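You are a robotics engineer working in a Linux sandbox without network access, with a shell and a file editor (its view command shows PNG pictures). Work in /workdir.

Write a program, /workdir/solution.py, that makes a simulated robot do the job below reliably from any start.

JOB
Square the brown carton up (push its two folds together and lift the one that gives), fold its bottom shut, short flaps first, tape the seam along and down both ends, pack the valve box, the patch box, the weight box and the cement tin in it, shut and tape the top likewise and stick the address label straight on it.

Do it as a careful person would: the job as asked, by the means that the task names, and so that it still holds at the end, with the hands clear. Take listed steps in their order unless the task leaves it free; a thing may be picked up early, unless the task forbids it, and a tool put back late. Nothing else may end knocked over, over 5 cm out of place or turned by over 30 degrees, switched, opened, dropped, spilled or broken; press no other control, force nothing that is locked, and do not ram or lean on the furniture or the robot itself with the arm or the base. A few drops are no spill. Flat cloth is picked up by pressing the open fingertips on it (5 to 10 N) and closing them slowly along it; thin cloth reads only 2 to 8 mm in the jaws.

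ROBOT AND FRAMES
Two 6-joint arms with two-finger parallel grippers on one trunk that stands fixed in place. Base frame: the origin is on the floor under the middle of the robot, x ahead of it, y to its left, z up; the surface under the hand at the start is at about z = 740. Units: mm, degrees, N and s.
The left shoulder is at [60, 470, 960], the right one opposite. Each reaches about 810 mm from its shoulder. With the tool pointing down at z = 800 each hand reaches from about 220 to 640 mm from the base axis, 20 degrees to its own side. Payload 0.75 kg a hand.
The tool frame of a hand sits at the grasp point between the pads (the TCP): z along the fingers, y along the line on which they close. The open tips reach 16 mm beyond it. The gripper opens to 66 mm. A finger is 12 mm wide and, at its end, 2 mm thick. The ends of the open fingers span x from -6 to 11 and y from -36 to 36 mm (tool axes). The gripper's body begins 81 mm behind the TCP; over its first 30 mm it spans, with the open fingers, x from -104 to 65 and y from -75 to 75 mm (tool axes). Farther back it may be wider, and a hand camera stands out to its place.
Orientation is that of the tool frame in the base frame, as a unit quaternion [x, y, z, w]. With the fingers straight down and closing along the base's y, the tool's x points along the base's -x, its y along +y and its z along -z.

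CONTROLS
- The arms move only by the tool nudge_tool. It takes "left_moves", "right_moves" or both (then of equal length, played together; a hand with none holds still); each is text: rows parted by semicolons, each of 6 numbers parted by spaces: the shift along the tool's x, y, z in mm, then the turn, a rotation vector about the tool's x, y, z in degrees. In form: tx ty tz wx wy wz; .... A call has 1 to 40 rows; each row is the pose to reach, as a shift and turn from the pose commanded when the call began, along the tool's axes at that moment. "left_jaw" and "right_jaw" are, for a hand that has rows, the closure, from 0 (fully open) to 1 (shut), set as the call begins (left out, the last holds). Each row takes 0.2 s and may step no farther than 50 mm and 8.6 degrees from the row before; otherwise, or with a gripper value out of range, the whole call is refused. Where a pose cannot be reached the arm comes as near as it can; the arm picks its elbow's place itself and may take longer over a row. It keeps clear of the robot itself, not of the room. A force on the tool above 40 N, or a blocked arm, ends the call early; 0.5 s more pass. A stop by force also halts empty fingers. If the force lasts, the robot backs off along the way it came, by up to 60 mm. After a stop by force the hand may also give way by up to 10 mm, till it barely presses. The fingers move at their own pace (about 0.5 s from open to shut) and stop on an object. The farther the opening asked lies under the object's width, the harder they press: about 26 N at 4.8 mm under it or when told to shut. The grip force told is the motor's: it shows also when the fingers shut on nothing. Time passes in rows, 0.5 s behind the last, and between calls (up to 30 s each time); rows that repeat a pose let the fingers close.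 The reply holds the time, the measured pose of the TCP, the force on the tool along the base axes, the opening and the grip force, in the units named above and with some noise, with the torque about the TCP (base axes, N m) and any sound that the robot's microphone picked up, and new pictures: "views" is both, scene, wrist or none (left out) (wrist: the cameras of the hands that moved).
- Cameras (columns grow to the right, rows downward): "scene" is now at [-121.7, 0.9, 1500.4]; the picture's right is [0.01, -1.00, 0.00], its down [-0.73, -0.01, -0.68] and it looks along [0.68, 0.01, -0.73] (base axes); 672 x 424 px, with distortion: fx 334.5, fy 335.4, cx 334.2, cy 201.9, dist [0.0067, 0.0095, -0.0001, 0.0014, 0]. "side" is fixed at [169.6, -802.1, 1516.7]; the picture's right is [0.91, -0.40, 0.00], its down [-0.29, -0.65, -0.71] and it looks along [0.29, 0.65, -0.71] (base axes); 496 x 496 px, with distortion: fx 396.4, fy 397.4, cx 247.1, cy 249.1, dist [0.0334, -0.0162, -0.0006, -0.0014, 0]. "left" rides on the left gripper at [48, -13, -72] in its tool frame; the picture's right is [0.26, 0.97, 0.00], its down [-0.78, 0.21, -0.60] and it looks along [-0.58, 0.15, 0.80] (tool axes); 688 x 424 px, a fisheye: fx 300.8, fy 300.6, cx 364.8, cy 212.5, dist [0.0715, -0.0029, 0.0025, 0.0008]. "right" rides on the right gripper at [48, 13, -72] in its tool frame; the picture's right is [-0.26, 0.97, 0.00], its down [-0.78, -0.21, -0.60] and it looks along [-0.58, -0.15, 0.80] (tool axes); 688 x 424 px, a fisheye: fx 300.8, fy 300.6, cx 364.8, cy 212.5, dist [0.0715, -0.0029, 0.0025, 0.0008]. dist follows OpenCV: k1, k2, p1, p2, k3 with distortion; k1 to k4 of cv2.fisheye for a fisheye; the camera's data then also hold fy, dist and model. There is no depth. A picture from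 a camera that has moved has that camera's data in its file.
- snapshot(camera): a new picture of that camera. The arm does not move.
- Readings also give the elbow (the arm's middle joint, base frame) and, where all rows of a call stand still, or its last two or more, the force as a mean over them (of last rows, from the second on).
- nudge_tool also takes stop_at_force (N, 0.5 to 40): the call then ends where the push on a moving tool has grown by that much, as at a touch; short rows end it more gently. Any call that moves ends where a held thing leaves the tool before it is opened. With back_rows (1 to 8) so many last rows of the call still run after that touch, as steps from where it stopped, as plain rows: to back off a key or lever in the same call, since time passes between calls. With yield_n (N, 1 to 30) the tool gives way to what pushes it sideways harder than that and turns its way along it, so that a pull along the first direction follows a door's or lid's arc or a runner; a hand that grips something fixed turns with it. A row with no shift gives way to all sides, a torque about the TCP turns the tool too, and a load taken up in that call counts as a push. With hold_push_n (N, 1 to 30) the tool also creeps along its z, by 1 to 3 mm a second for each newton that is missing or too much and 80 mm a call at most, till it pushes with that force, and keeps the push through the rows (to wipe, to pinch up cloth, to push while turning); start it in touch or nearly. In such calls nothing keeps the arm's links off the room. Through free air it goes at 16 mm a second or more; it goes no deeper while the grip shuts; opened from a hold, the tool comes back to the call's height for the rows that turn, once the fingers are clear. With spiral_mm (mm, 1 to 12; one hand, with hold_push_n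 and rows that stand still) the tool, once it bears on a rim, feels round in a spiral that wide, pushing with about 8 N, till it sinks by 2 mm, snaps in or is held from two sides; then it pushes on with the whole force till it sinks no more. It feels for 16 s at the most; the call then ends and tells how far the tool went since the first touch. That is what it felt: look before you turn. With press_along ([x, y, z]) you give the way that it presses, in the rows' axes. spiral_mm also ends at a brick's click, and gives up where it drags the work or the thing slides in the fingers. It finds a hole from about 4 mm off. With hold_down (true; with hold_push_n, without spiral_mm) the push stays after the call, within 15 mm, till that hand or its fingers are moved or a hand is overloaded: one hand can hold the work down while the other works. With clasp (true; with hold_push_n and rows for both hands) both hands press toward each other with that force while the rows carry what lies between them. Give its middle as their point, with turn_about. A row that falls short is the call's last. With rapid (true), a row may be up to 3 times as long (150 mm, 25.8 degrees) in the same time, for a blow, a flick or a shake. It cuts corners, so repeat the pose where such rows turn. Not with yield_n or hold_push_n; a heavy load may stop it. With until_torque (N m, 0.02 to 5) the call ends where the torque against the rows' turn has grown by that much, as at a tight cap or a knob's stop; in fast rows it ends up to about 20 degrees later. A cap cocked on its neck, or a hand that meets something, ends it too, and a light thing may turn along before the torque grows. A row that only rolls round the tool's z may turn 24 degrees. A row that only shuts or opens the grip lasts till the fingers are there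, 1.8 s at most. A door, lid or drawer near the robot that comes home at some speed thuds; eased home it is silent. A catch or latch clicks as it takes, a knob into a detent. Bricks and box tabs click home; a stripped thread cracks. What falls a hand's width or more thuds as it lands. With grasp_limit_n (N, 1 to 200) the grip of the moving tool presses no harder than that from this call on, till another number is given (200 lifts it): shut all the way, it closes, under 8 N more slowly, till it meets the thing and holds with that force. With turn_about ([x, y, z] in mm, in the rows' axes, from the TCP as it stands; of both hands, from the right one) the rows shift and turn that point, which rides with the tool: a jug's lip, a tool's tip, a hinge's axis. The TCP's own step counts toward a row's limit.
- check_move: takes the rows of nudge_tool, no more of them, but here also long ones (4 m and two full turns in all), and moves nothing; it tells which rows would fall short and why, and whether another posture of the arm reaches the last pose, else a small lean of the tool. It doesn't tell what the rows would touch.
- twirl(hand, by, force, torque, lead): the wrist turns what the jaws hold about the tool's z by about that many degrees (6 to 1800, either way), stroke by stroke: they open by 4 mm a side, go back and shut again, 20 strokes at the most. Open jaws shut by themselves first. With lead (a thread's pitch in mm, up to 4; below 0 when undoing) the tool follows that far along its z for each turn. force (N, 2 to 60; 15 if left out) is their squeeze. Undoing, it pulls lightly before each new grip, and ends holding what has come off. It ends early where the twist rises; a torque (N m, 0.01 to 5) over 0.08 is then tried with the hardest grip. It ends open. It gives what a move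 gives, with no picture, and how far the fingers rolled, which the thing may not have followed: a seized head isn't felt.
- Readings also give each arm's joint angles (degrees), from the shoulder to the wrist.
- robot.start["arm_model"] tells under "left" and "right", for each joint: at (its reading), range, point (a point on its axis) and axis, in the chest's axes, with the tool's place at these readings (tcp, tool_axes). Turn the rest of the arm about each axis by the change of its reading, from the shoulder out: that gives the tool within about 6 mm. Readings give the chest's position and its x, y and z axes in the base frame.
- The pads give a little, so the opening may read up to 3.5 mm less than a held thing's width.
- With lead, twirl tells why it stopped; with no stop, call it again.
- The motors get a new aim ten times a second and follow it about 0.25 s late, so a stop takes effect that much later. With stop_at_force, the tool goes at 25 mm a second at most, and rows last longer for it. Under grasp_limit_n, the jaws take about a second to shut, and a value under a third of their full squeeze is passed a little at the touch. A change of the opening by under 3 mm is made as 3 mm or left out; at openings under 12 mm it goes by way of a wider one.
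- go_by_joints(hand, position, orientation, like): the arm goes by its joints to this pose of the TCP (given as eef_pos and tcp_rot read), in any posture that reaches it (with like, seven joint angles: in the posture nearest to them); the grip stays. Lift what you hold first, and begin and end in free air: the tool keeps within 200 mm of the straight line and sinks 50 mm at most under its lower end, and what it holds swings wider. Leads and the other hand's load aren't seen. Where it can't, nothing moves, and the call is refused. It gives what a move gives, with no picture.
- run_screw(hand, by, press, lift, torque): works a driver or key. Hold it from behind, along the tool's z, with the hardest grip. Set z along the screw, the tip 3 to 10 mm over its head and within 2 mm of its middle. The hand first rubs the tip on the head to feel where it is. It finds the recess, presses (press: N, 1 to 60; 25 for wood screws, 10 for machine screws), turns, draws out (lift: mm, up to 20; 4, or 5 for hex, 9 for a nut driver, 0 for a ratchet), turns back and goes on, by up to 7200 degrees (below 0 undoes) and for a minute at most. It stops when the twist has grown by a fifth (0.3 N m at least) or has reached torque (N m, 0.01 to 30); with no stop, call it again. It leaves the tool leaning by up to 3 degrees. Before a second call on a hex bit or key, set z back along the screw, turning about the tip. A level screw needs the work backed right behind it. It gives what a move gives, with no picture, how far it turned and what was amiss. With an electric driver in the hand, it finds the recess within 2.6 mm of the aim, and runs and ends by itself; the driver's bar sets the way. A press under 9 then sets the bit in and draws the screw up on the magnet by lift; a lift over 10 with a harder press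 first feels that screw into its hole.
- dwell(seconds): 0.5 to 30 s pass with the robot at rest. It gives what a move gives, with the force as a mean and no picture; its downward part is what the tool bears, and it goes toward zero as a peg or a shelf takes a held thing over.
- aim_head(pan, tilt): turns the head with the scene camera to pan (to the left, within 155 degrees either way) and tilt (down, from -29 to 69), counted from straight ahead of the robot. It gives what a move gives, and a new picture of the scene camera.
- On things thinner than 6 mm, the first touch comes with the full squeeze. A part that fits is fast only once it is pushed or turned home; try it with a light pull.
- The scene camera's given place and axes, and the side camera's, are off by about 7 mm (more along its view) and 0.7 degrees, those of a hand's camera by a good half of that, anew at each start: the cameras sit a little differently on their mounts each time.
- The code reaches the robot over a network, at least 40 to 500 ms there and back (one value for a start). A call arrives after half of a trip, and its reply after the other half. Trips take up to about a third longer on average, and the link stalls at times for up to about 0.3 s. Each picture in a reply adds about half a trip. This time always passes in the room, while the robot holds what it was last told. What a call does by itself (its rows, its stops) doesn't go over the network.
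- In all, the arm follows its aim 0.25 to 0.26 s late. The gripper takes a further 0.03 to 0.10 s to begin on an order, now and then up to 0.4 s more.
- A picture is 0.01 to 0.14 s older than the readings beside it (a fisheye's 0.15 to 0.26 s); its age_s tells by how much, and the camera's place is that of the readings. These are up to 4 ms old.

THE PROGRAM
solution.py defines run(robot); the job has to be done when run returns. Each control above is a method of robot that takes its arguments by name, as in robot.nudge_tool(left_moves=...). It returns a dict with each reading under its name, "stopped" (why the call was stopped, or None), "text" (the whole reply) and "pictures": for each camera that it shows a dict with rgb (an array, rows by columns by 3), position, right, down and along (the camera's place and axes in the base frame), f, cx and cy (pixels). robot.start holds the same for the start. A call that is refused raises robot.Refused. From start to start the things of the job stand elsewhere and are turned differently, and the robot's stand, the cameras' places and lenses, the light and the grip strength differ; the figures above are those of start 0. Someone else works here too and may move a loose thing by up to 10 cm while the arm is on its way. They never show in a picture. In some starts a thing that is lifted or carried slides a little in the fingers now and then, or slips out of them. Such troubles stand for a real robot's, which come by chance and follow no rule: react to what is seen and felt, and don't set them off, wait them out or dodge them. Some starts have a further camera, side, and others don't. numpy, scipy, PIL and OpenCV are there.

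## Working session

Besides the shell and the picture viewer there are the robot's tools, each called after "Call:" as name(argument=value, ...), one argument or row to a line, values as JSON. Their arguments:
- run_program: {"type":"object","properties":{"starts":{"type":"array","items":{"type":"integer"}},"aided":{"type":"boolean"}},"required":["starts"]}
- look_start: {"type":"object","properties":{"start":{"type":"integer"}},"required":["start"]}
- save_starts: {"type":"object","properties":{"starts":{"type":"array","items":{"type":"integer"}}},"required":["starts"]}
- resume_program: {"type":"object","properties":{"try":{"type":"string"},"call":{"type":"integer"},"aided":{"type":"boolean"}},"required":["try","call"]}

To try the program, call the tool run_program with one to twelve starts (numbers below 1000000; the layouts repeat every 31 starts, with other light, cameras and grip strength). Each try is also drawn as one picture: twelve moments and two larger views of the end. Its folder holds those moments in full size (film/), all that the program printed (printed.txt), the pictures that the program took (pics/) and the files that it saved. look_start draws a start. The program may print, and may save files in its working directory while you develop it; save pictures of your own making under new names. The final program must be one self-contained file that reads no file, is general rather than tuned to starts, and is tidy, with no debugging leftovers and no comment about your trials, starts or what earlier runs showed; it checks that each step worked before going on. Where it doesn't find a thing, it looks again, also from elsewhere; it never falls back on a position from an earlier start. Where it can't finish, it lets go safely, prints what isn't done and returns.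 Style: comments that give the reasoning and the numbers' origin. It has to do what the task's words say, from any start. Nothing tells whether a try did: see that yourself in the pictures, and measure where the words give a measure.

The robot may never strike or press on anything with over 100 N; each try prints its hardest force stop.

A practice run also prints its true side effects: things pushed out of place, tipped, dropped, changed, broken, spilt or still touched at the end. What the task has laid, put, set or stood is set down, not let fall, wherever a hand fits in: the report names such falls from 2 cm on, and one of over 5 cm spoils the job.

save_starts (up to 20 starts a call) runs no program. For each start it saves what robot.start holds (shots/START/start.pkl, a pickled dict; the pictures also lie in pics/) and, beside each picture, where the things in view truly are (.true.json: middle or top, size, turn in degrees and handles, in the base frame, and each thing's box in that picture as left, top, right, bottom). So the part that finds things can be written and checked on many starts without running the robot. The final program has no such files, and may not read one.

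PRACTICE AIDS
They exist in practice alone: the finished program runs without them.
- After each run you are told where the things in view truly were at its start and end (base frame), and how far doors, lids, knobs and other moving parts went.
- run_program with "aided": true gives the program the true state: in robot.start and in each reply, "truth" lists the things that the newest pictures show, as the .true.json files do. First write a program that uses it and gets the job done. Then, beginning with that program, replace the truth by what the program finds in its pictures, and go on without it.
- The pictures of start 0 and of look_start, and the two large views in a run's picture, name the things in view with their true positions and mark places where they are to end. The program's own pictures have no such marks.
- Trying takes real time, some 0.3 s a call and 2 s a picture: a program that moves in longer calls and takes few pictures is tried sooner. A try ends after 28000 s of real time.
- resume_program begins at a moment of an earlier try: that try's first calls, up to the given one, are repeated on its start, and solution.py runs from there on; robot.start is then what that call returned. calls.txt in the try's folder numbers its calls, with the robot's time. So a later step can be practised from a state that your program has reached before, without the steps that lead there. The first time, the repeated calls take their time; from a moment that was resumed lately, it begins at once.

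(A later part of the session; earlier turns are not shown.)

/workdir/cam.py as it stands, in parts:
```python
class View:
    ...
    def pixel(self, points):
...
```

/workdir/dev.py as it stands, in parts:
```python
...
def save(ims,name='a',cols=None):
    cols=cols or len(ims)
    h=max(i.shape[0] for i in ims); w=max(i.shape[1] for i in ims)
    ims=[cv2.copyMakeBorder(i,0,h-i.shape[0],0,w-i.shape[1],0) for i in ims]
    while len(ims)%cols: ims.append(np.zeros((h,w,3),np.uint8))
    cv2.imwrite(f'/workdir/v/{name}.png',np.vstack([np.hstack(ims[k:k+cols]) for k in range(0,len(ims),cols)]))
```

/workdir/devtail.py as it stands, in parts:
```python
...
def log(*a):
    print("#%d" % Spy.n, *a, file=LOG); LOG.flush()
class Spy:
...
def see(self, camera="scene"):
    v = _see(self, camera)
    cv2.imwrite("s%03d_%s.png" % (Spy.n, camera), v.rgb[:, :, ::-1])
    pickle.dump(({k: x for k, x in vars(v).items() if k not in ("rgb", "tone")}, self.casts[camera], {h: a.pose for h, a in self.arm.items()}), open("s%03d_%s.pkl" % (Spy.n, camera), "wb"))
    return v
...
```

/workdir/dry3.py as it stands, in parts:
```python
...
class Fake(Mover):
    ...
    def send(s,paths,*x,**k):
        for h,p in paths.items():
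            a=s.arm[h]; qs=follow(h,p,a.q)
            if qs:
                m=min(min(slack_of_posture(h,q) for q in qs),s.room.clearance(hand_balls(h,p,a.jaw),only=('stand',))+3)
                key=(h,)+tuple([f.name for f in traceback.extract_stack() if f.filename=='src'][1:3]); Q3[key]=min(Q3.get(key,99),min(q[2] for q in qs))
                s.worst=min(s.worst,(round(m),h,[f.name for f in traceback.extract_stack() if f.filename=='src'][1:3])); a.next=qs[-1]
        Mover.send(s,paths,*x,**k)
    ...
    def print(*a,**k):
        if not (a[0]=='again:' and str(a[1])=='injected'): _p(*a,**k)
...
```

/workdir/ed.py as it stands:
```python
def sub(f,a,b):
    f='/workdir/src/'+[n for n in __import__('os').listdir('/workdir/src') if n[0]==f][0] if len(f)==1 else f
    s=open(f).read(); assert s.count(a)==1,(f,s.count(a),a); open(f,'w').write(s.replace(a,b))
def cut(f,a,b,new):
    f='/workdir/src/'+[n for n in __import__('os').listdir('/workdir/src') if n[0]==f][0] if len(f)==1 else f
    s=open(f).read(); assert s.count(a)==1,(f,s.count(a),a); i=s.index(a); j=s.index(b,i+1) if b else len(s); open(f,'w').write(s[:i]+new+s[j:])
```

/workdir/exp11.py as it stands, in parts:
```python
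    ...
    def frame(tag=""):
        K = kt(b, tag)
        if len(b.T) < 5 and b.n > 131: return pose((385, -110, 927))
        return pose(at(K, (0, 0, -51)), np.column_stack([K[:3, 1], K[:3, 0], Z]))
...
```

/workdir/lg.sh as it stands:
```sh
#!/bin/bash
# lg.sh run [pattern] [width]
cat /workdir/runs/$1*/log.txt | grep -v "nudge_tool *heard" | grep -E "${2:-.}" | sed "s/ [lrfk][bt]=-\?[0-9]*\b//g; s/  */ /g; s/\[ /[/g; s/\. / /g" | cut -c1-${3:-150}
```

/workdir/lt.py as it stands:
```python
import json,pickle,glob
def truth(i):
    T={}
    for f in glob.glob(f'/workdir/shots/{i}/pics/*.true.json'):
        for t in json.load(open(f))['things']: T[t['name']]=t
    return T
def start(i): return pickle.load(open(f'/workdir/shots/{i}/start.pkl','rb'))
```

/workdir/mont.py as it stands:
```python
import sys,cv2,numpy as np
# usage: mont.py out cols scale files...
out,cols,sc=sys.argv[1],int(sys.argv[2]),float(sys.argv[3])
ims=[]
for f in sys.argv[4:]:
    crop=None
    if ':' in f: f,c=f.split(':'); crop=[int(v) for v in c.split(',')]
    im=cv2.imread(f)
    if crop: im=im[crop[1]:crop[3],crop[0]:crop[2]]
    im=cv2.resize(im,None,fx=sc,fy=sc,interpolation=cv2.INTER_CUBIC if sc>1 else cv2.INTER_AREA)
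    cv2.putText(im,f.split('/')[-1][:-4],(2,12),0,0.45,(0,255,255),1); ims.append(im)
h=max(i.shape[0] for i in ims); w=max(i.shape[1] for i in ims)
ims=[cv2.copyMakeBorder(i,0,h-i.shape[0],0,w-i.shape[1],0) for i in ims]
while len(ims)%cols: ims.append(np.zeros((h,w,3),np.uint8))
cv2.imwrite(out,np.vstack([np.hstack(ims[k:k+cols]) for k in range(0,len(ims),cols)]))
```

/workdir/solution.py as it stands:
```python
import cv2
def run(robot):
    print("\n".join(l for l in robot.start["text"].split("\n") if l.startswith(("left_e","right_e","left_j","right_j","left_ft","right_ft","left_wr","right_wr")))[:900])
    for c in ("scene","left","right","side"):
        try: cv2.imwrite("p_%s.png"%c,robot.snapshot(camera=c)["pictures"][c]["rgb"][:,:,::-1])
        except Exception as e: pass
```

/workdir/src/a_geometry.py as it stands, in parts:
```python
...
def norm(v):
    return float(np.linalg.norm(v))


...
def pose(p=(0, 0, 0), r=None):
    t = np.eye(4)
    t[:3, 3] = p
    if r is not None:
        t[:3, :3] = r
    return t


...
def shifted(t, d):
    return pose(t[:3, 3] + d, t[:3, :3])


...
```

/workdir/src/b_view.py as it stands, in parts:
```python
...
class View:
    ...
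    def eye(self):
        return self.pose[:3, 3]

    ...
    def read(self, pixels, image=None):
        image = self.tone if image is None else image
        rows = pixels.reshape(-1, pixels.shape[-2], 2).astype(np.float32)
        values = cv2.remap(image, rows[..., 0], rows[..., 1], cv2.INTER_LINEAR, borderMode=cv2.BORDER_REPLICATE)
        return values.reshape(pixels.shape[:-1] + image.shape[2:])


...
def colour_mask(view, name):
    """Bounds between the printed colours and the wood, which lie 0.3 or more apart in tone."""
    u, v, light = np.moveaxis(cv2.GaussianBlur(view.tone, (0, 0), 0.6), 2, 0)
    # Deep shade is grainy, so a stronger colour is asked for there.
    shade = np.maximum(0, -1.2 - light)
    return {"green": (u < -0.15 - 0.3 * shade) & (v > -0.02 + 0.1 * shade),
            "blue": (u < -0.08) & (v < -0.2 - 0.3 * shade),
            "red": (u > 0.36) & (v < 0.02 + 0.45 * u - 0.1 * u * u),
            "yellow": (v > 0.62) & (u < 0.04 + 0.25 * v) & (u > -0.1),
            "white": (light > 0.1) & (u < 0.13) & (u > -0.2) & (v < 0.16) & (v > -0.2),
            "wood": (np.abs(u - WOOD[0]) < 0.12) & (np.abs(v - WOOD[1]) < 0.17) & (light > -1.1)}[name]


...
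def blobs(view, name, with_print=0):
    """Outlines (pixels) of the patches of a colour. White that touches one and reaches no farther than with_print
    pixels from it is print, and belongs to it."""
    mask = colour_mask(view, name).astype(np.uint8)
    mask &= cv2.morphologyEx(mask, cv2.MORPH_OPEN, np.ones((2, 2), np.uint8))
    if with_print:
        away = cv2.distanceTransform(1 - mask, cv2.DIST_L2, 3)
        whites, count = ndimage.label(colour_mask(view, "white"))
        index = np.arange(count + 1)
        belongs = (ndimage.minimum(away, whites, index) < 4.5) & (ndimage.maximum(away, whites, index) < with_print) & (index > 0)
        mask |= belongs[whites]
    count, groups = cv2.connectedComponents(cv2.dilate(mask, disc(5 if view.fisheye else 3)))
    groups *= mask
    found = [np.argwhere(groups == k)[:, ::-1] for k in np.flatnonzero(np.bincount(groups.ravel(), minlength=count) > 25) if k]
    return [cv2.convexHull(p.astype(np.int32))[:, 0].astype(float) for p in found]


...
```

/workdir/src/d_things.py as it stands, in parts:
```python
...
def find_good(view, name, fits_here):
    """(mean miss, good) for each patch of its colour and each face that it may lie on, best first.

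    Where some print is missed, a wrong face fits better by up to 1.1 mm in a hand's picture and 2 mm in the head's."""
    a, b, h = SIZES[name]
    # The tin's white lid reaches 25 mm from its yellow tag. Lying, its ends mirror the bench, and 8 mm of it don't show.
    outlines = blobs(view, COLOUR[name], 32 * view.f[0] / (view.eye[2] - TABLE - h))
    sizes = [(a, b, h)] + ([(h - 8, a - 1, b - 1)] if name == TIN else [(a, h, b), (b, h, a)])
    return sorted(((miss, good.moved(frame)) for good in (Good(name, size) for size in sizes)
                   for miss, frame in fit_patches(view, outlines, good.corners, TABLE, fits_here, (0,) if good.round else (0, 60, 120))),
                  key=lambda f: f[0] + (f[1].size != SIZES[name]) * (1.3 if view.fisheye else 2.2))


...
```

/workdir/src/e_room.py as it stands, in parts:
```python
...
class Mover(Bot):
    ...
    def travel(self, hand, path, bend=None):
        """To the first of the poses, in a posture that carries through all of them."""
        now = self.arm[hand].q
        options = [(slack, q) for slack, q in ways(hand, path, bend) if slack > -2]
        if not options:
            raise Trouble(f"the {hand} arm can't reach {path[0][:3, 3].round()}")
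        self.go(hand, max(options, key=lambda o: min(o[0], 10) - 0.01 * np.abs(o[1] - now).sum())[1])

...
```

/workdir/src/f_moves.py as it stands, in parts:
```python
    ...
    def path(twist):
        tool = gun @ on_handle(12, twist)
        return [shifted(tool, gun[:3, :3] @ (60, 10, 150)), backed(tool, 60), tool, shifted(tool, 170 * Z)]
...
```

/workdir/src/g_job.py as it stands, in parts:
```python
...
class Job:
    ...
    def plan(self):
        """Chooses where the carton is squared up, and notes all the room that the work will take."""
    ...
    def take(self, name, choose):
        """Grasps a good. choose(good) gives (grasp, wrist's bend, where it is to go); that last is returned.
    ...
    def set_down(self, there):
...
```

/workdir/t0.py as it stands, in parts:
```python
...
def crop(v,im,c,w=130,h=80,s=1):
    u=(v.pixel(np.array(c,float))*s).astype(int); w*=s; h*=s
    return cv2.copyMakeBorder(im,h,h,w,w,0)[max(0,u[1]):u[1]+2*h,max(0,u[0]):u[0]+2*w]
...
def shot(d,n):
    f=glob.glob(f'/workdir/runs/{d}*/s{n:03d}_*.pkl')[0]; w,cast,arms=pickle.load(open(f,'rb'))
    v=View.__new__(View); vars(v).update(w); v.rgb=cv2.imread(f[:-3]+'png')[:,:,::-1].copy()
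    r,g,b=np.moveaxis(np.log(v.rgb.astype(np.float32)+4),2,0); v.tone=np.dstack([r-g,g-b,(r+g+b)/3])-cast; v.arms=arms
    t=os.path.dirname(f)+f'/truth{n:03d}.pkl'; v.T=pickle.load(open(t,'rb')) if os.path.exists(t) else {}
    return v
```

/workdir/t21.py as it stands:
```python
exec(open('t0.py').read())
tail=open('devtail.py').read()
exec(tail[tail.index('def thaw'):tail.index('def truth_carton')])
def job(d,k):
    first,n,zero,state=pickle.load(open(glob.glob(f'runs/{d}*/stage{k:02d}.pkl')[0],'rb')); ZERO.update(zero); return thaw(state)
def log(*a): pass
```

```bash
cd /workdir; ls runs/116_start52; python3 mont.py v/a.png 2 0.95 runs/116_start52/p_left.png runs/114_start52/s081_left.png; cat devtail.py | head -90
```

```text
calls.txt
film
film.png
p_left.png
p_right.png
p_scene.png
p_side.png
pics
printed.txt
solution.py


# ======== development harness (not part of the final program)
import base64, pickle, time, traceback, zlib
np.set_printoptions(precision=1, suppress=True, linewidth=220)
LOG = open("log.txt", "w")
def log(*a):
    print("#%d" % Spy.n, *a, file=LOG); LOG.flush()
class Spy:
    n = 0; T = {}
    def __init__(s, robot):
        s.r = robot; s.start = robot.start; s.Refused = robot.Refused; s.note(robot.start)
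    def note(s, o):
        if o.get("pictures") and "truth" in o:
            Spy.T = {t["name"] + ("2" if t["name"] == "spare tape roll" and t["centre"][1] < -100 else ""): t for t in o["truth"]}
            pickle.dump(Spy.T, open("truth%03d.pkl" % Spy.n, "wb"))
    def __getattr__(s, name):
        def f(**k):
            try: o = getattr(s.r, name)(**k)
            except s.r.Refused as e:
                log("REFUSED", name, str(e)[:200]); raise
            Spy.n += 1; s.note(o)
            extra = [l for l in o["text"].split("\n") if not l.startswith(("t:", "left_", "right_", "chest", "head", "left joints", "right joints", "taken", "stop", "picture", "scene", "left:", "right:"))]
            if extra or o.get("stopped"): log(name, str(o.get("stopped") or "")[:90], " | ".join(extra)[:200], *([o[h + "_ft_force"] for h in (L, R)] if o.get("stopped") else []))
            return o
        return f
def freeze(o):
    if isinstance(o, (Spy, View)): return None
    if isinstance(o, dict): return {k: freeze(v) for k, v in o.items() if k != "reply"}
    if type(o) in (list, tuple): return type(o)(freeze(v) for v in o)
    if type(o).__name__ in globals() and hasattr(o, "__dict__"): return {"__class__": type(o).__name__, **freeze(vars(o))}
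    return o
def thaw(o):
    if isinstance(o, dict):
        d = {k: thaw(v) for k, v in o.items() if k != "__class__"}
        if "__class__" not in o: return d
        c = globals()[o["__class__"]]; x = c.__new__(c); vars(x).update(d); return x
    if type(o) in (list, tuple): return type(o)(thaw(v) for v in o)
    return o
def truth_carton(T):
    th = None
    for n, s in (("left", 1), ("right", 1), ("back", -1)):
        t = T.get("brown carton %s wall" % n)
        if t: th = t["now"] if s > 0 else 180 - t["now"]
    if th is None: th = 90
    c, s = cos(th), sin(th)
    v = vec(-c, s, 0); n = vec(s, c, 0)
    mid = {"front": -85 * v - 1.75 * Y, "back": 85 * v + 1.75 * Y, "left": 120 * X + 1.75 * n, "right": -120 * X - 1.75 * n}
    a, b = [], []
    for k, m in mid.items():
        t = T.get("brown carton" if k == "front" else "brown carton %s wall" % k)
        if t: a.append(m); b.append(t["centre"])
        for e, sg in (("top", 1), ("bottom", -1)):
            t = T.get("brown carton %s %s flap" % (k, e))
            if t: a.append(m + sg * Z * (51 if k in ("front", "back") else 47)); b.append(t["pivot"])
    if len(a) < 3: return None, th
    a, b = np.array(a), np.array(b, float)
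    r = Rotation.align_vectors(b - b.mean(0), a - a.mean(0))[0].as_matrix()
    return pose(b.mean(0) - r @ a.mean(0), r), th
def carton_words():
    T = Spy.T; K, th = truth_carton(T)
    if K is None: return "no carton in truth"
    fl = " ".join("%s%s=%d" % (k[0] if k != "back" else "k", e[0], T["brown carton %s %s flap" % (k, e)]["now"]) for e in ("bottom", "top") for k in ("left", "right", "front", "back") if "brown carton %s %s flap" % (k, e) in T)
    return "K %s yaw %.1f l_z %.2f h_z %.2f th %.0f %s" % (K[:3, 3], wrap(yaw_of(K) - 90, 180), K[2, 0], K[2, 2], th, fl)
def rep(tag="", hands=(L, R)):
    for h in hands:
        a = JOB.bot.arm[h]
        log(tag, h[0], "at", a.pose[:3, 3], "err", a.pose[:3, 3] - a.aim[:3, 3], logr(a.pose[:3, :3] @ a.aim[:3, :3].T), "F", a.force, "w", a.width)
def kt(tag=""):
    JOB.bot.see(); log(tag, carton_words())
_see = Bot.see
def see(self, camera="scene"):
    v = _see(self, camera)
    cv2.imwrite("s%03d_%s.png" % (Spy.n, camera), v.rgb[:, :, ::-1])
    pickle.dump(({k: x for k, x in vars(v).items() if k not in ("rgb", "tone")}, self.casts[camera], {h: a.pose for h, a in self.arm.items()}), open("s%03d_%s.pkl" % (Spy.n, camera), "wb"))
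    return v
Bot.see = see
_print = print
def print(*a, **k):
    if "file" not in k: log("PRINT", *a)
    _print(*a, **k)
def run(robot):
    global JOB
    spy = Spy(robot); first = 0
    if RESUME:
        first, Spy.n, zero, state = pickle.loads(zlib.decompress(base64.b64decode(RESUME)))
        ZERO.update(zero); JOB = thaw(state); JOB.bot.robot = spy; vars(JOB).setdefault("skew", 0); vars(JOB).setdefault("shut", False); first > 14 and setattr(JOB, "taping_spot", at_level(shifted(JOB.taping_spot, max(0, 400 - JOB.taping_spot[0, 3]) * X), ON_BOTTOM)); [vars(a).setdefault("adrift", False) for a in JOB.bot.arm.values()]; JOB.bot.heard = []; JOB.bot.take(robot.start)
    else:
        JOB = Job(spy)
    steps = JOB.steps()
```

View /workdir/v/a.png

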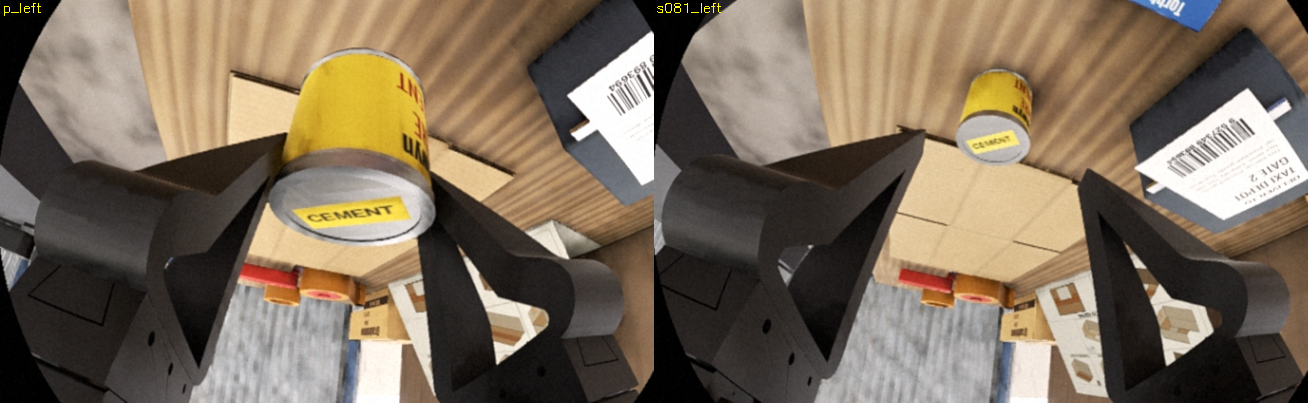

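```bash
cd /workdir; sed -n 90,130p devtail.py; cat exp40.py | head -30; cat build.py | head -50
```

```text
    steps = JOB.steps()
    names = [w for w, _ in steps]
    for k in range(first, len(steps)):
        if k >= STOP: break
        t0 = time.process_time()
        try:
            JOB.attempt(steps[k][1], TRIES)
        except Exception as e:
            log("FAILED", k, names[k], repr(e), [(f.name, f.lineno) for f in traceback.extract_tb(e.__traceback__)][1:])
            _print("FAILED", k, names[k], repr(e)[:200])
            if isinstance(e, Trouble) and LETGO: JOB.let_go()
            return
        log("=== done", k, names[k], "cpu %.0f" % (time.process_time() - t0), "t", JOB.bot.reply.get("t"))
        pickle.dump((k + 1, Spy.n, dict(ZERO), freeze(JOB)), open("stage%02d.pkl" % (k + 1), "wb"))
    _print("reached step", min(STOP, len(steps)))
    if "experiment" in globals():
        try: experiment(JOB)
        except Exception as e:
            log("FAILED experiment", repr(e), [(f.name, f.lineno) for f in traceback.extract_tb(e.__traceback__)][1:])
        pickle.dump((min(STOP, len(steps)), Spy.n, dict(ZERO), freeze(JOB)), open("stage99.pkl", "wb"))
def experiment(J):
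    b=J.bot; J.see_held_gun(); sent=[]; send=b.send
    b.send=lambda p,*a,**k: sent.extend(p[R])
    path=laying_down(J.gun,J.hold); b.travel(R,[shifted(path[0],50*Z)]+path,1); del b.send
    for k in range(0,len(sent),5):
        b.send({R:sent[k:k+5]}); log(k,b.arm[R].width,b.arm[R].pose[:3,3],b.reply.get('t')); b.see(R)
# build.py final | build.py dev [stop=K] [from=RUN[_start]:STAGE] [exp=file] [letgo=1]
import sys,glob,pickle,base64,zlib,re
src=''.join(open(f).read() for f in sorted(glob.glob('/workdir/src/*.py')))
opt=dict(a.split('=') for a in sys.argv[2:])
if sys.argv[1]=='final':
    # lines that end in "# dev" are logging for development only
    src=''.join(l for l in src.splitlines(True) if not l.rstrip().endswith('# dev'))
else:
    res=None
    if 'from' in opt:
        r,k=opt['from'].split(':'); d=glob.glob('/workdir/runs/%s*'%r); assert len(d)==1,d
        b=open('%s/stage%02d.pkl'%(d[0],int(k)),'rb').read(); res=base64.b64encode(zlib.compress(b))
        print('resume try',d[0].split('/')[-1],'call',pickle.loads(b)[1])
    src+=open('/workdir/devtail.py').read()+'RESUME = %r\nSTOP = %s\nLETGO = %s\nTRIES = %s\n'%(res,opt.get('stop',99),opt.get('letgo',0),opt.get('tries',4))
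    if 'exp' in opt: src+=open(opt['exp']).read()
open('/workdir/solution.py','w').write(src); compile(src,'solution.py','exec'); print(len(src.splitlines()),'lines')
```

```bash
cd /workdir; cat > exp41.py <<'E'
def experiment(J):
    b=J.bot; J.plan()
    J.set_down(J.take(VALVE, J.parking))
    there=J.take(TIN, J.parking); _,grasp,bend=J.carried
    log("there",there.frame[:3,3],"grasp",grasp[:3,3],grasp[:3,2])
    sent=[]; send=b.send
    b.send=lambda p,*a,**k: sent.extend(p[L])
    tool=there.frame@grasp; b.travel(L,[shifted(tool,80*Z),tool],bend); del b.send
    for p in sent: log("row",p[:3,3],p[:3,2])
    for k in range(0,len(sent)):
        b.send({L:sent[k:k+1]}); log(k,b.arm[L].width,b.arm[L].pose[:3,3],b.reply.get('t'),b.reply.get("left_finger_force")); b.see(L); log(Spy.T.get(TIN))
E
python3 build.py dev from=114_start52:2 stop=2 exp=exp41.py
```

```text
resume try 114_start52 call 63
2734 lines
```

Call:
resume_program(
  try="114_start52",
  call=63,
  aided=true,
)

```text
start 52: the program ran to its end; ended at 159 s after 29 calls; force stops 0; side effects: depot cement was dropped, not set down; cement tin was let fall 10 cm into its place; picture: runs/117_start52/film.png
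truly, at the start (base frame, mm): brown carton middle [515.0, -186.0, 742.0], turned -92.0 degrees; valve box middle [365.0, 47.0, 761.0], turned 4.0 degrees; brown carton inside top [470.0, -185.0, 828.0], turned -92.0 degrees; patch box middle [403.0, 198.0, 756.0], turned 108.0 degrees; weight box middle [499.0, 138.0, 757.0], turned -173.0 degrees; cement tin middle [461.0, 3.0, 766.0], turned 43.0 degrees; address label middle [600.0, 77.0, 815.0], turned -97.0 degrees; brown carton back bottom flap middle [416.0, -353.0, 752.0], turned to 0.0 degrees (shut 90.0, open 0.0); brown carton front bottom flap middle [421.0, -183.0, 742.0], turned to 0.0 degrees (shut 90.0, open 0.0); brown carton left bottom flap middle [426.0, -148.0, 749.0], turned to 0.0 degrees (shut 90.0, open 0.0); brown carton back wall middle [510.0, -356.0, 752.0], turned to 178.0 degrees (shut 90.0, open 0.0); brown carton left wall middle [516.0, -151.0, 749.0], turned to 2.0 degrees (shut 90.0, open 0.0); brown carton back top flap middle [604.0, -359.0, 752.0], turned to 0.0 degrees (shut 90.0, open 0.0); brown carton front top flap middle [608.0, -189.0, 742.0], turned to 0.0 degrees (shut 90.0, open 0.0); brown carton left top flap middle [605.0, -153.0, 749.0], turned to 0.0 degrees (shut 90.0, open 0.0); spare tape roll middle [520.0, 300.0, 764.0], turned -90.0 degrees
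truly, at the end (base frame, mm): brown carton middle [515.0, -186.0, 742.0], turned -92.0 degrees; valve box middle [369.0, 300.0, 761.0], turned -1.0 degrees; brown carton inside top [470.0, -185.0, 828.0], turned -92.0 degrees; patch box middle [403.0, 198.0, 756.0], turned 108.0 degrees; weight box middle [499.0, 138.0, 757.0], turned -173.0 degrees; cement tin middle [498.0, 56.0, 765.0], turned 87.0 degrees; address label middle [600.0, 77.0, 815.0], turned -97.0 degrees; label feeder middle [626.0, 74.0, 777.0], turned -97.0 degrees; brown carton left wall middle [516.0, -151.0, 749.0], turned to 2.0 degrees (shut 90.0, open 0.0); brown carton left bottom flap middle [426.0, -148.0, 749.0], turned to 0.0 degrees (shut 90.0, open 0.0); brown carton left top flap middle [605.0, -153.0, 749.0], turned to 0.0 degrees (shut 90.0, open 0.0); spare tape roll middle [520.0, 300.0, 764.0], turned -90.0 degrees; brown carton front bottom flap middle [421.0, -183.0, 742.0], turned to 0.0 degrees (shut 90.0, open 0.0); brown carton front top flap middle [608.0, -189.0, 742.0], turned to 0.0 degrees (shut 90.0, open 0.0); sealed stock box middle [850.0, 200.0, 805.0], turned -88.0 degrees; brown carton back wall middle [510.0, -356.0, 752.0], turned to 178.0 degrees (shut 90.0, open 0.0)
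truly, parts that move: brown carton back bottom flap turns from 90 (shut) to 0 (open) degrees: 0 at the start, 0 to 0 on the way, 0 at the end; brown carton front bottom flap turns from 90 (shut) to 0 (open) degrees: 0 at the start, 0 to 0 on the way, 0 at the end; brown carton left bottom flap turns from 90 (shut) to 0 (open) degrees: 0 at the start, 0 to 0 on the way, 0 at the end; brown carton back wall turns from 90 (shut) to 0 (open) degrees: 178 at the start, 178 to 178 on the way, 178 at the end; brown carton left wall turns from 90 (shut) to 0 (open) degrees: 2 at the start, 2 to 2 on the way, 2 at the end; brown carton back top flap turns from 90 (shut) to 0 (open) degrees: 0 at the start, 0 to 0 on the way, 0 at the end; brown carton front top flap turns from 90 (shut) to 0 (open) degrees: 0 at the start, 0 to 0 on the way, 0 at the end; brown carton left top flap turns from 90 (shut) to 0 (open) degrees: 0 at the start, 0 to 0 on the way, 0 at the end
reached step 2
```

```bash
cd /workdir; ./lg.sh 117_start52 . 250 | tail -32; ls runs/117_start52/*.png
```

```text
#63 plan [375 -60.] 0 margin 17 front 305.0 395.0 [1.7 0.8] touch -10 13
#66 valve box (85, 48, 42) [367.2 46.8] 5 ('err', array([2.2, -0.2]), 1, 0)
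#70 at good l at [365.6 46.7 772.1] err [-0.6 0 -1.6] [0 -0.1 0 ] F [-8.3 16 2 ] w 60.8
#71 gripped l at [365.7 45.8 772.6] err [-0.5 -0.9 -1.1] [0.2 -0.1 0.2] F [-6.6 11.3 2.8] w 47.2
#76 put l at [369.7 299.2 772.7] err [0.8 -0.8 2.1] [-0.2 -0.3 0.1] F [2.8 -2 10.6] w 47.2
#78 valve box (85, 48, 42) [370 300.] 0 ('err', array([5., 253.]), -4, 0)
#81 cement tin (50, 50, 52) [463.3 2.1] 5 ('err', array([2.3, -0.9]), -38, 0)
#85 at good l at [465.5 2.4 783 ] err [2.4 -1.7 0.3] [-0.6 -0.4 0.5] F [6.7 -6 2.4] w 61.2
#86 gripped l at [464.4 2.4 781.6] err [1.3 -1.6 -1 ] [-0.3 -0.3 0.4] F [-8.3 8.5 3.4] w 48.8
#87 there [595 180 740.] grasp [0 2 42.6] [-0 -0.4 -0.9]
#87 row [490.6 29 873.9] [0 -0.4 -0.9]
#87 row [516.2 56.1 885.4] [0 -0.4 -0.9]
#87 row [539.5 85.1 897 ] [0 -0.4 -0.9]
#87 row [560.5 115.9 908.8] [0 -0.4 -0.9]
#87 row [579 148.3 920.7] [0 -0.4 -0.9]
#87 row [594.8 182 932.6] [0 -0.4 -0.9]
#87 row [596.1 181.1 897.7] [0 -0.4 -0.9]
#87 row [594.8 182 862.6] [0 -0.4 -0.9]
#88 0 48.8 [492.6 28 874.6] 155.8 12.7
#89 {'name': 'cement tin', 'centre': [491.0, 29.0, 859.0], 'size': [50.0, 50.0, 52.0], 'yaw': 42.0, 'tilt': 0, 'foot_top_z': [833.0, 885.0]}
#90 1 49.5 [518.8 58.7 885.8] 157.2 0.1
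#91 {'name': 'cement tin', 'centre': [498.0, 57.0, 765.0], 'size': [50.0, 50.0, 52.0], 'yaw': 87.0, 'tilt': 90, 'foot_top_z': [730.0, 801.0]}
#92 nudge_tool stopped in row 1 (left hand): the held thing left the tool; the commanded pose is now the [12.0, -8.4, 3.3] [3.5, 1.6, 6.0]
#92 FAILED experiment Trouble('the left hand has lost what it held') [('experiment', 2734), ('send', 746), ('call', 702)]
runs/117_start52/film.png
runs/117_start52/s066_left.png
runs/117_start52/s081_left.png
runs/117_start52/s089_left.png
runs/117_start52/s091_left.png
```

```bash
cd /workdir; cat t45.py; cat t0.py | head -50; sed -n 1,72p src/b_view.py; sed -n 122,150p src/b_view.py
```

```text
exec(open('t21.py').read())
import re
n=0
for d in sorted(glob.glob('runs/11[23]_*')+glob.glob('runs/10[46]_*')):
    out=[]
    for l in open(d+'/log.txt'):
        m=re.match(r'#(\d+) (cement tin|\w+ box) \(',l)
        if m and glob.glob(f'{d}/s{int(m[1]):03d}_*.pkl'):
            f=glob.glob(f'{d}/s{int(m[1]):03d}_*.pkl')[0]; w,cast,arms=pickle.load(open(f,'rb'))
            v=View.__new__(View); vars(v).update(w); v.rgb=cv2.imread(f[:-3]+'png')[:,:,::-1].copy()
            r,g,b=np.moveaxis(np.log(v.rgb.astype(np.float32)+4),2,0); v.tone=np.dstack([r-g,g-b,(r+g+b)/3])-cast
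            t=pickle.load(open(f'{d}/truth{int(m[1]):03d}.pkl','rb')).get(m[2])
            if not t: continue
            F=find_good(v,m[2],lambda p:norm(p[:2]-t['centre'][:2])<60); n+=1
            if F and (F[0][1].size!=SIZES[m[2]] or t['tilt']>20):
                out.append('%s %s %s tilt%d %s %.1f (std %.1f) yaw %d/%d'%(m[1],f.split('_')[-1][0],m[2][:5],t['tilt'],F[0][1].size,F[0][0],min(x for x,g in F if g.size==SIZES[m[2]]),yaw_of(F[0][1].frame),t['yaw']))
    if out: print(d[5:],'\n   '.join(out))
print(n)
import json,glob,pickle,os,sys,time
exec(compile(''.join(open(f).read() for f in sorted(glob.glob('/workdir/src/*.py'))),'src','exec'))
from lt import truth
np.set_printoptions(precision=1,suppress=True,linewidth=200)
def load(f,cast=True):
    f=f[:-4] if f.endswith('.png') else f
    d=json.load(open(f+'.json')); d['rgb']=cv2.imread(f+'.png')[:,:,::-1].copy(); v=View(d)
    if cast: v.tone-=colour_cast([v])
    return v
def draw(v,lines,panels=(),im=None,col=(0,255,255),s=1):
    im=cv2.resize(v.rgb[:,:,::-1],None,fx=s,fy=s,interpolation=cv2.INTER_CUBIC) if im is None else im
    p,_=dots(np.array(lines),dot_counts(np.array(lines),7)); p=p[unhidden(v.eye,p,panels)]
    for u in (v.pixel(p)+0.5)*s:
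        if 0<=u[0]<im.shape[1] and 0<=u[1]<im.shape[0]: im[int(u[1]),int(u[0])]=col
    return im
def save(ims,name='a',cols=None):
    cols=cols or len(ims); ims=list(ims)
    h=max(i.shape[0] for i in ims); w=max(i.shape[1] for i in ims)
    ims=[cv2.copyMakeBorder(i,0,h-i.shape[0],0,w-i.shape[1],0) for i in ims]
    while len(ims)%cols: ims.append(np.zeros((h,w,3),np.uint8))
    cv2.imwrite(f'/workdir/v/{name}.png',np.vstack([np.hstack(ims[k:k+cols]) for k in range(0,len(ims),cols)]))
def crop(v,im,c,w=130,h=80,s=1):
    u=(v.pixel(np.array(c,float))*s).astype(int); w*=s; h*=s
    return cv2.copyMakeBorder(im,h,h,w,w,0)[max(0,u[1]):u[1]+2*h,max(0,u[0]):u[0]+2*w]
def survey(d):
    vs,casts,T=pickle.load(open(f'/workdir/runs/{d}/survey.pkl','rb')); out=[]
    names=[L,R]*2+['scene']+[L,R]*6+['scene']*9
    for w,name in zip(vs,names):
        v=View.__new__(View); vars(v).update(w); r,g,b=np.moveaxis(np.log(v.rgb.astype(np.float32)+4),2,0)
        v.tone=np.dstack([r-g,g-b,(r+g+b)/3])-casts[name]; v.name=name; out.append(v)
    A={}
    for f in sorted(glob.glob(f'/workdir/runs/{d}/truth*.pkl')): A.update(pickle.load(open(f,'rb')))
    return out,A
def shot(d,n):
    f=glob.glob(f'/workdir/runs/{d}*/s{n:03d}_*.pkl')[0]; w,cast,arms=pickle.load(open(f,'rb'))
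    v=View.__new__(View); vars(v).update(w); v.rgb=cv2.imread(f[:-3]+'png')[:,:,::-1].copy()
    r,g,b=np.moveaxis(np.log(v.rgb.astype(np.float32)+4),2,0); v.tone=np.dstack([r-g,g-b,(r+g+b)/3])-cast; v.arms=arms
    t=os.path.dirname(f)+f'/truth{n:03d}.pkl'; v.T=pickle.load(open(t,'rb')) if os.path.exists(t) else {}
    return v


# ---------------------------------------------------------------- pictures

# Colours are taken as (log R/G, log G/B, mean log): the first two hardly change with light and shade.
# The bench's wood is at this place when grey is at (0, 0); each camera's colour cast is reckoned from it.
WOOD = vec(0.20, 0.31)


class View:
    """One picture with its camera's model."""

    def __init__(self, picture):
        self.rgb = picture["rgb"]
        u, _, vt = np.linalg.svd(np.column_stack([picture["right"], picture["down"], picture["along"]]))
        self.pose = pose(picture["position"], u @ vt)
        self.f = vec(picture["f"], picture.get("fy", picture["f"]))
        self.c = vec(picture["cx"], picture["cy"])
        self.k = np.array(picture.get("dist", np.zeros(5)), float)
        self.fisheye = picture.get("model") == "fisheye"
        r, g, b = np.moveaxis(np.log(self.rgb.astype(np.float32) + 4), 2, 0)
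        self.tone = np.dstack([r - g, g - b, (r + g + b) / 3])

    @property
    def eye(self):
        return self.pose[:3, 3]

    def _bend(self, a):
        k = self.k
        return a * (1 + k[0] * a ** 2 + k[1] * a ** 4 + k[2] * a ** 6 + k[3] * a ** 8)

    def _warp(self, x, y):
        k = self.k
        r2 = np.minimum(x * x + y * y, 4.0)
        g = 1 + r2 * (k[0] + r2 * (k[1] + r2 * k[4]))
        return (x * g + 2 * k[2] * x * y + k[3] * (r2 + 2 * x * x),
                y * g + k[2] * (r2 + 2 * y * y) + 2 * k[3] * x * y)

    def pixel(self, points):
        x, y, z = np.moveaxis(at(inv(self.pose), points), -1, 0)
        if self.fisheye:
            r = np.hypot(x, y) + 1e-9
            g = self._bend(np.minimum(np.arctan2(r, z), 1.7)) / r
            u, v = x * g, y * g
        else:
            z = np.maximum(z, 1.0)
            u, v = self._warp(x / z, y / z)
        return np.stack([u, v], -1) * self.f + self.c

    def ray(self, pixels):
        u, v = np.moveaxis((np.asarray(pixels, float) - self.c) / self.f, -1, 0)
        if self.fisheye:
            a = r = np.hypot(u, v) + 1e-9
            for _ in range(12):
                a = a - 0.8 * (self._bend(a) - r)
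            d = np.stack([u / r * np.sin(a), v / r * np.sin(a), np.cos(a)], -1)
        else:
            x, y = u, v
            for _ in range(8):
                a, b = self._warp(x, y)
                x, y = x + u - a, y + v - b
            d = np.stack([x, y, np.ones_like(x)], -1)
            d /= np.linalg.norm(d, axis=-1, keepdims=True)
        return d @ self.pose[:3, :3].T

    def at_height(self, pixels, z):
        d = self.ray(pixels)
        return self.eye + d * ((z - self.eye[2]) / np.minimum(d[..., 2], -1e-3))[..., None]

    def holds(self, pixels, margin=2):
        return np.all((pixels > margin) & (pixels < vec(*self.rgb.shape[1::-1]) - 1 - margin), -1)

def fit_outline(view, outline, shape, guesses, spread):
    """Fits a convex shape to a patch: in each of 24 directions both must reach equally far.

    shape(x) gives the shape's corners. Returns x and the mean miss in mm."""
    rays = view.ray(outline)
    frame = axes(rays.mean(0), view.pose[:3, 1])
    compass = ring(0, 0, 1, [0], 24)[:, :2].T

    def reach(directions):
        p = directions @ frame
        return (p[:, :2] / p[:, 2:] @ compass).max(0)

    seen = reach(rays) + 0.5 / view.f[0]
    far = norm(shape(guesses[0]).mean(0) - view.eye)
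    blur = max(1.0, 0.6 * far / view.f[0])

    def fit(x0):
        def misses(x):
            return np.r_[far * (reach(shape(x) - view.eye) - seen), (x - x0) / spread]
        result = least_squares(misses, x0, loss="soft_l1", f_scale=blur, max_nfev=30)
        return result.x, float(np.abs(result.fun[:24]).mean())

    return min((fit(np.array(x0, float)) for x0 in guesses), key=lambda f: f[1])


# ---------------------------------------------------------------- models of flat panels, fitted by their edges

def dots(lines, counts):
    """Points spread along lines (n x 2 x 3), and the lines' directions there."""
```

```bash
cd /workdir; cat > t49.py <<'E'
exec(open('t21.py').read())
ims=[];ms=[]
for d,n,name in [('114_start52',49,TIN),('114_start52',42,PATCH),('114_start52',45,PATCH),('114_start52',81,TIN),('114_start52',94,TIN),('114_start52',100,TIN),('114_start52',103,TIN),('117_start52',91,TIN)]:
    v=shot(d,n); t=v.T.get(name); 
    if not t: print(n,'no truth'); continue
    F=find_good(v,name,on_bench); print(n,name,[(round(m,1),g.size,(g.frame[:2,3]-t['centre'][:2]).round()) for m,g in F[:3]])
    im=v.rgb[:,:,::-1].copy(); m=im//2
    for c,col in (('yellow',(0,255,255)),('white',(255,255,255)),('red',(0,0,255))): m[colour_mask(v,c)]=col
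    w=20 if not v.fisheye else 55
    ims.append(cv2.resize(crop(v,im,t['centre'],w,w),(160,160),interpolation=cv2.INTER_NEAREST)); ms.append(cv2.resize(crop(v,m,t['centre'],w,w),(160,160),interpolation=cv2.INTER_NEAREST))
save(ims+ms,cols=len(ims))
E
python3 t49.py
```

```text
49 cement tin [(12.0, (44, 49, 49), array([-9.,  4.])), (14.8, (50, 50, 52), array([-2.,  3.]))]
42 patch box [(7.6, (80, 52, 32), array([  67., -767.])), (6.2, (80, 32, 52), array([  58., -758.])), (9.5, (80, 52, 32), array([3., 3.]))]
45 patch box [(3.4, (80, 32, 52), array([-5., -2.])), (4.8, (80, 52, 32), array([ 1., -1.])), (4.1, (52, 32, 80), array([-13.,   1.]))]
81 cement tin [(1.5, (50, 50, 52), array([ 3., -3.])), (2.3, (44, 49, 49), array([ 3., -6.]))]
94 cement tin [(10.9, (44, 49, 49), array([-10.,  -5.])), (13.8, (50, 50, 52), array([-3., -4.]))]
100 cement tin [(10.8, (44, 49, 49), array([-2., -5.])), (13.0, (50, 50, 52), array([2., 1.]))]
103 cement tin []
91 cement tin [(17.9, (50, 50, 52), array([ 32., -27.])), (19.4, (44, 49, 49), array([ 29., -27.]))]
```

View /workdir/v/a.png

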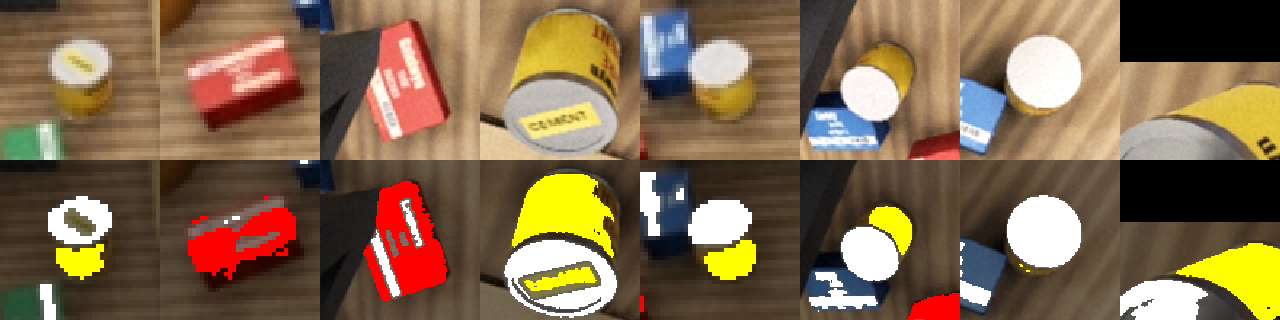

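```bash
cd /workdir; cat > t50.py <<'E'
# benchmark of find_good on logged pictures with truth: goods on the bench
exec(open('t21.py').read())
import re,multiprocessing as mp
def cases():
    out=[]
    for d in sorted(glob.glob('runs/11[2347]_*')+glob.glob('runs/10[46]_*')+glob.glob('runs/09[6789]_*')+glob.glob('runs/1[2-9]?_*')):
        seen=set()
        for l in open(d+'/log.txt') if os.path.exists(d+'/log.txt') else ():
            m=re.match(r'#(\d+) (cement tin|\w+ box) \(',l)
            if m and glob.glob(f'{d}/s{int(m[1]):03d}_*.pkl'): out.append((d[5:],int(m[1]),m[2]))
        f=sorted(glob.glob(d+'/s0[34]?_scene.pkl'))
        if f and 'stage02.pkl' in os.listdir(d): out+=[(d[5:],int(os.path.basename(f[0])[1:4]),n) for n in SIZES]
    out+=[('114_start52',n,TIN) for n in (94,97,100,103,106,109,112)]
    return sorted(set(out))
def one(c):
    d,n,name=c
    try: v=shot(d+'/../'+d,n)
    except Exception: return None
    t=v.T.get(name)
    if not t or t['centre'][2]>790: return None
    F=find_good(v,name,on_bench); lim=4.5
    g=next(((m,g) for m,g in F if m<lim),None)
    if g is None: return c,v.fisheye,'none',min([m for m,g in F],default=99),t['tilt']
    e=norm(g[1].frame[:2,3]-t['centre'][:2]); h=t['foot_top_z'][1]-t['foot_top_z'][0]
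    wrong=abs(g[1].size[2]-2*(t['centre'][2]-TABLE))>4 or (name==TIN and g[1].round!=(abs(t['tilt']-90)>45))
    return c,v.fisheye,'far' if e>25 else 'face' if wrong else 'ok',g[0],e
if __name__=='__main__':
    import collections
    res=[r for r in mp.Pool(2).map(one,cases()) if r]
    for fish in (False,True):
        for name in SIZES:
            rr=[r for r in res if r[1]==fish and r[0][2]==name]; ok=[r for r in rr if r[2]=='ok']
            print('wrist' if fish else 'scene',name,dict(collections.Counter(r[2] for r in rr)),'miss %.2f max %.1f err %.1f'%(np.mean([r[3] for r in ok]),max(r[3] for r in ok),np.mean([r[4] for r in ok])))
    print(*['%s %d %s %s %.1f'%(*r[0][:2],r[0][2][:5],r[2],r[3]) for r in res if r[2]!='ok'],sep='; ')
E
time python3 t50.py
cat > t49.py <<'E'
exec(open('t21.py').read())
np.set_printoptions(precision=2,linewidth=250)
v=shot('114_start52',42); c=v.pixel(np.array(v.T[PATCH]['centre'])).astype(int)
T=cv2.GaussianBlur(v.tone,(0,0),0.6)
for k in range(3): print(T[c[1]-10:c[1]+12,c[0]+6,k])
E
python3 t49.py
```

```text
scene valve box {'ok': 81} miss 2.95 max 4.3 err 4.7
scene patch box {'ok': 47, 'none': 8, 'face': 6} miss 3.64 max 4.5 err 5.8
scene weight box {'ok': 71} miss 2.97 max 4.4 err 6.5
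scene cement tin {'ok': 57, 'none': 11} miss 1.08 max 1.6 err 6.4
wrist valve box {'ok': 58} miss 1.48 max 3.1 err 5.1
wrist patch box {'ok': 62, 'face': 1} miss 1.44 max 3.2 err 5.0
wrist weight box {'ok': 31} miss 1.35 max 2.7 err 4.7
wrist cement tin {'ok': 67, 'none': 6} miss 1.15 max 2.6 err 5.3
096_start4 31 cemen none 10.4; 099_start4 31 cemen none 10.1; 099_start4 31 patch none 4.5; 104_start4 31 cemen none 9.9; 104_start4 31 patch none 5.2; 106_start22 31 cemen none 11.7; 106_start22 31 patch face 4.1; 106_start22 64 patch face 4.4; 106_start24 31 cemen none 11.4; 106_start24 31 patch none 4.8; 106_start5 31 cemen none 11.5; 106_start5 31 patch none 5.0; 112_start10 37 patch face 4.2; 112_start6 37 cemen none 10.6; 112_start6 37 patch face 4.4; 113_start10 37 cemen none 11.1; 113_start14 37 patch none 8.8; 113_start6 37 cemen none 10.6; 113_start6 37 patch face 4.0; 114_start47 37 patch none 4.6; 114_start49 37 patch none 9.5; 114_start51 42 patch face 3.4; 114_start52 37 cemen none 12.6; 114_start52 37 patch none 6.3; 114_start52 45 patch face 3.4; 114_start52 94 cemen none 10.9; 114_start52 97 cemen none 10.9; 114_start52 100 cemen none 10.8; 114_start52 103 cemen none 99.0; 114_start52 106 cemen none 15.6; 114_start52 109 cemen none 14.4; 114_start52 112 cemen none 21.8
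[0.25 0.16 0.26 0.51 0.76 0.86 0.84 0.67 0.38 0.23 0.31 0.52 1.06 1.96 2.18 1.91 1.62 0.99 0.49 0.29 0.22 0.21]
[0.09 0.06 0.08 0.12 0.11 0.09 0.1  0.11 0.09 0.08 0.1  0.11 0.2  0.42 0.59 0.54 0.63 0.56 0.36 0.3  0.31 0.3 ]
[ 0.51  0.66  0.57  0.28  0.06  0.03  0.01  0.12  0.43  0.6   0.48  0.16 -0.58 -1.58 -1.9  -1.75 -1.63 -1.1  -0.52 -0.23 -0.1  -0.05]
real	0m25.887s
user	0m45.291s
sys	0m4.462s
```

```bash
cd /workdir; cp -r src src_114; python3 - <<'E'
from ed import *
sub('b','''            "white": (light > 0.1) & (u < 0.13) & (u > -0.2) & (v < 0.16) & (v > -0.2),
''','''            "white": (light > 0.1) & (u < 0.13) & (u > -0.2) & (v < 0.16) & (v > -0.2),
            "print": (light > 0.1) & (u < np.where(light > 0.25, 0.36, 0.13)) & (u > -0.2) & (v < 0.16) & (v > -0.2),
''')
sub('b','ndimage.label(colour_mask(view, "white"))','ndimage.label(colour_mask(view, "print"))')
sub('d','''    # The tin's white lid reaches 25 mm from its yellow tag. Lying, its ends mirror the bench, and 8 mm of it don't show.
    outlines = blobs(view, COLOUR[name], 32 * view.f[0] / (view.eye[2] - TABLE - h))
''','''    # The tin's white ends reach 50 mm from its yellow side. Lying, they mirror the bench, and 8 mm of it don't show.
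    outlines = blobs(view, COLOUR[name], (60 if name == TIN else 32) * view.f[0] / (view.eye[2] - TABLE - h))
''')
E
python3 t50.py
```

```text
scene valve box {'ok': 81} miss 2.95 max 4.3 err 4.7
scene patch box {'ok': 53, 'none': 5, 'face': 3} miss 3.62 max 4.5 err 6.0
scene weight box {'ok': 71} miss 2.97 max 4.4 err 6.5
scene cement tin {'ok': 63, 'none': 5} miss 1.12 max 1.6 err 6.9
wrist valve box {'ok': 58} miss 1.48 max 3.1 err 5.1
wrist patch box {'ok': 62, 'face': 1} miss 1.44 max 3.2 err 5.0
wrist weight box {'ok': 31} miss 1.35 max 2.7 err 4.7
wrist cement tin {'ok': 72, 'none': 1} miss 1.18 max 2.6 err 5.1
096_start13 31 cemen none 19.4; 104_start13 31 cemen none 19.4; 104_start13 40 cemen none 19.3; 104_start4 31 patch none 4.7; 106_start24 31 patch none 4.7; 106_start5 31 patch none 4.5; 112_start11 37 cemen none 18.5; 112_start11 46 cemen none 18.5; 112_start6 37 patch face 4.1; 113_start6 37 patch face 3.8; 114_start47 37 patch none 4.6; 114_start51 42 patch face 3.4; 114_start52 37 patch none 5.0; 114_start52 45 patch face 3.4; 114_start52 103 cemen none 99.0
```

```bash
cd /workdir; python3 - <<'E'
from ed import *
sub('d','''    outlines = blobs(view, COLOUR[name], (60 if name == TIN else 32) * view.f[0] / (view.eye[2] - TABLE - h))
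''','''    outlines = [outline for reach in ((32, 60) if name == TIN else (32,))
                for outline in blobs(view, COLOUR[name], reach * view.f[0] / (view.eye[2] - TABLE - h))]
''')
E
for o in 0.5 1.0 1.5; do sed -i -E "s|seen = reach\(rays\) \+ [0-9.]+ /|seen = reach(rays) + $o /|" src/b_view.py; echo == $o; python3 t50.py; done;  sed -i -E "s|seen = reach\(rays\) \+ [0-9.]+ /|seen = reach(rays) + 0.5 /|" src/b_view.py
```

```text
== 0.5
scene valve box {'ok': 81} miss 2.95 max 4.3 err 4.7
scene patch box {'ok': 53, 'none': 5, 'face': 3} miss 3.62 max 4.5 err 6.0
scene weight box {'ok': 71} miss 2.97 max 4.4 err 6.5
scene cement tin {'ok': 68} miss 1.10 max 1.6 err 6.8
wrist valve box {'ok': 58} miss 1.48 max 3.1 err 5.1
wrist patch box {'ok': 62, 'face': 1} miss 1.44 max 3.2 err 5.0
wrist weight box {'ok': 31} miss 1.35 max 2.7 err 4.7
wrist cement tin {'ok': 72, 'none': 1} miss 1.18 max 2.6 err 5.1
104_start4 31 patch none 4.7; 106_start24 31 patch none 4.7; 106_start5 31 patch none 4.5; 112_start6 37 patch face 4.1; 113_start6 37 patch face 3.8; 114_start47 37 patch none 4.6; 114_start51 42 patch face 3.4; 114_start52 37 patch none 5.0; 114_start52 45 patch face 3.4; 114_start52 103 cemen none 99.0
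== 1.0
scene valve box {'ok': 81} miss 1.91 max 2.9 err 4.6
scene patch box {'ok': 61} miss 2.64 max 4.3 err 5.9
scene weight box {'ok': 70, 'none': 1} miss 1.90 max 3.0 err 6.1
scene cement tin {'ok': 68} miss 1.55 max 2.4 err 6.8
wrist valve box {'ok': 58} miss 1.25 max 3.2 err 4.9
wrist patch box {'ok': 63} miss 1.21 max 4.3 err 4.9
wrist weight box {'ok': 31} miss 1.10 max 2.5 err 4.6
wrist cement tin {'ok': 72, 'none': 1} miss 1.01 max 2.4 err 5.1
113_start12 423 weigh none 4.9; 114_start52 103 cemen none 99.0
== 1.5
scene valve box {'ok': 81} miss 1.32 max 2.1 err 4.4
scene patch box {'ok': 61} miss 1.87 max 3.5 err 5.7
scene weight box {'ok': 70, 'none': 1} miss 1.51 max 2.4 err 5.9
scene cement tin {'ok': 68} miss 2.74 max 4.0 err 6.7
wrist valve box {'ok': 58} miss 1.04 max 3.4 err 4.9
wrist patch box {'ok': 63} miss 0.98 max 3.8 err 4.8
wrist weight box {'ok': 31} miss 0.88 max 2.3 err 4.5
wrist cement tin {'ok': 72, 'none': 1} miss 0.95 max 2.1 err 5.0
113_start12 423 weigh none 6.4; 114_start52 103 cemen none 99.0
```

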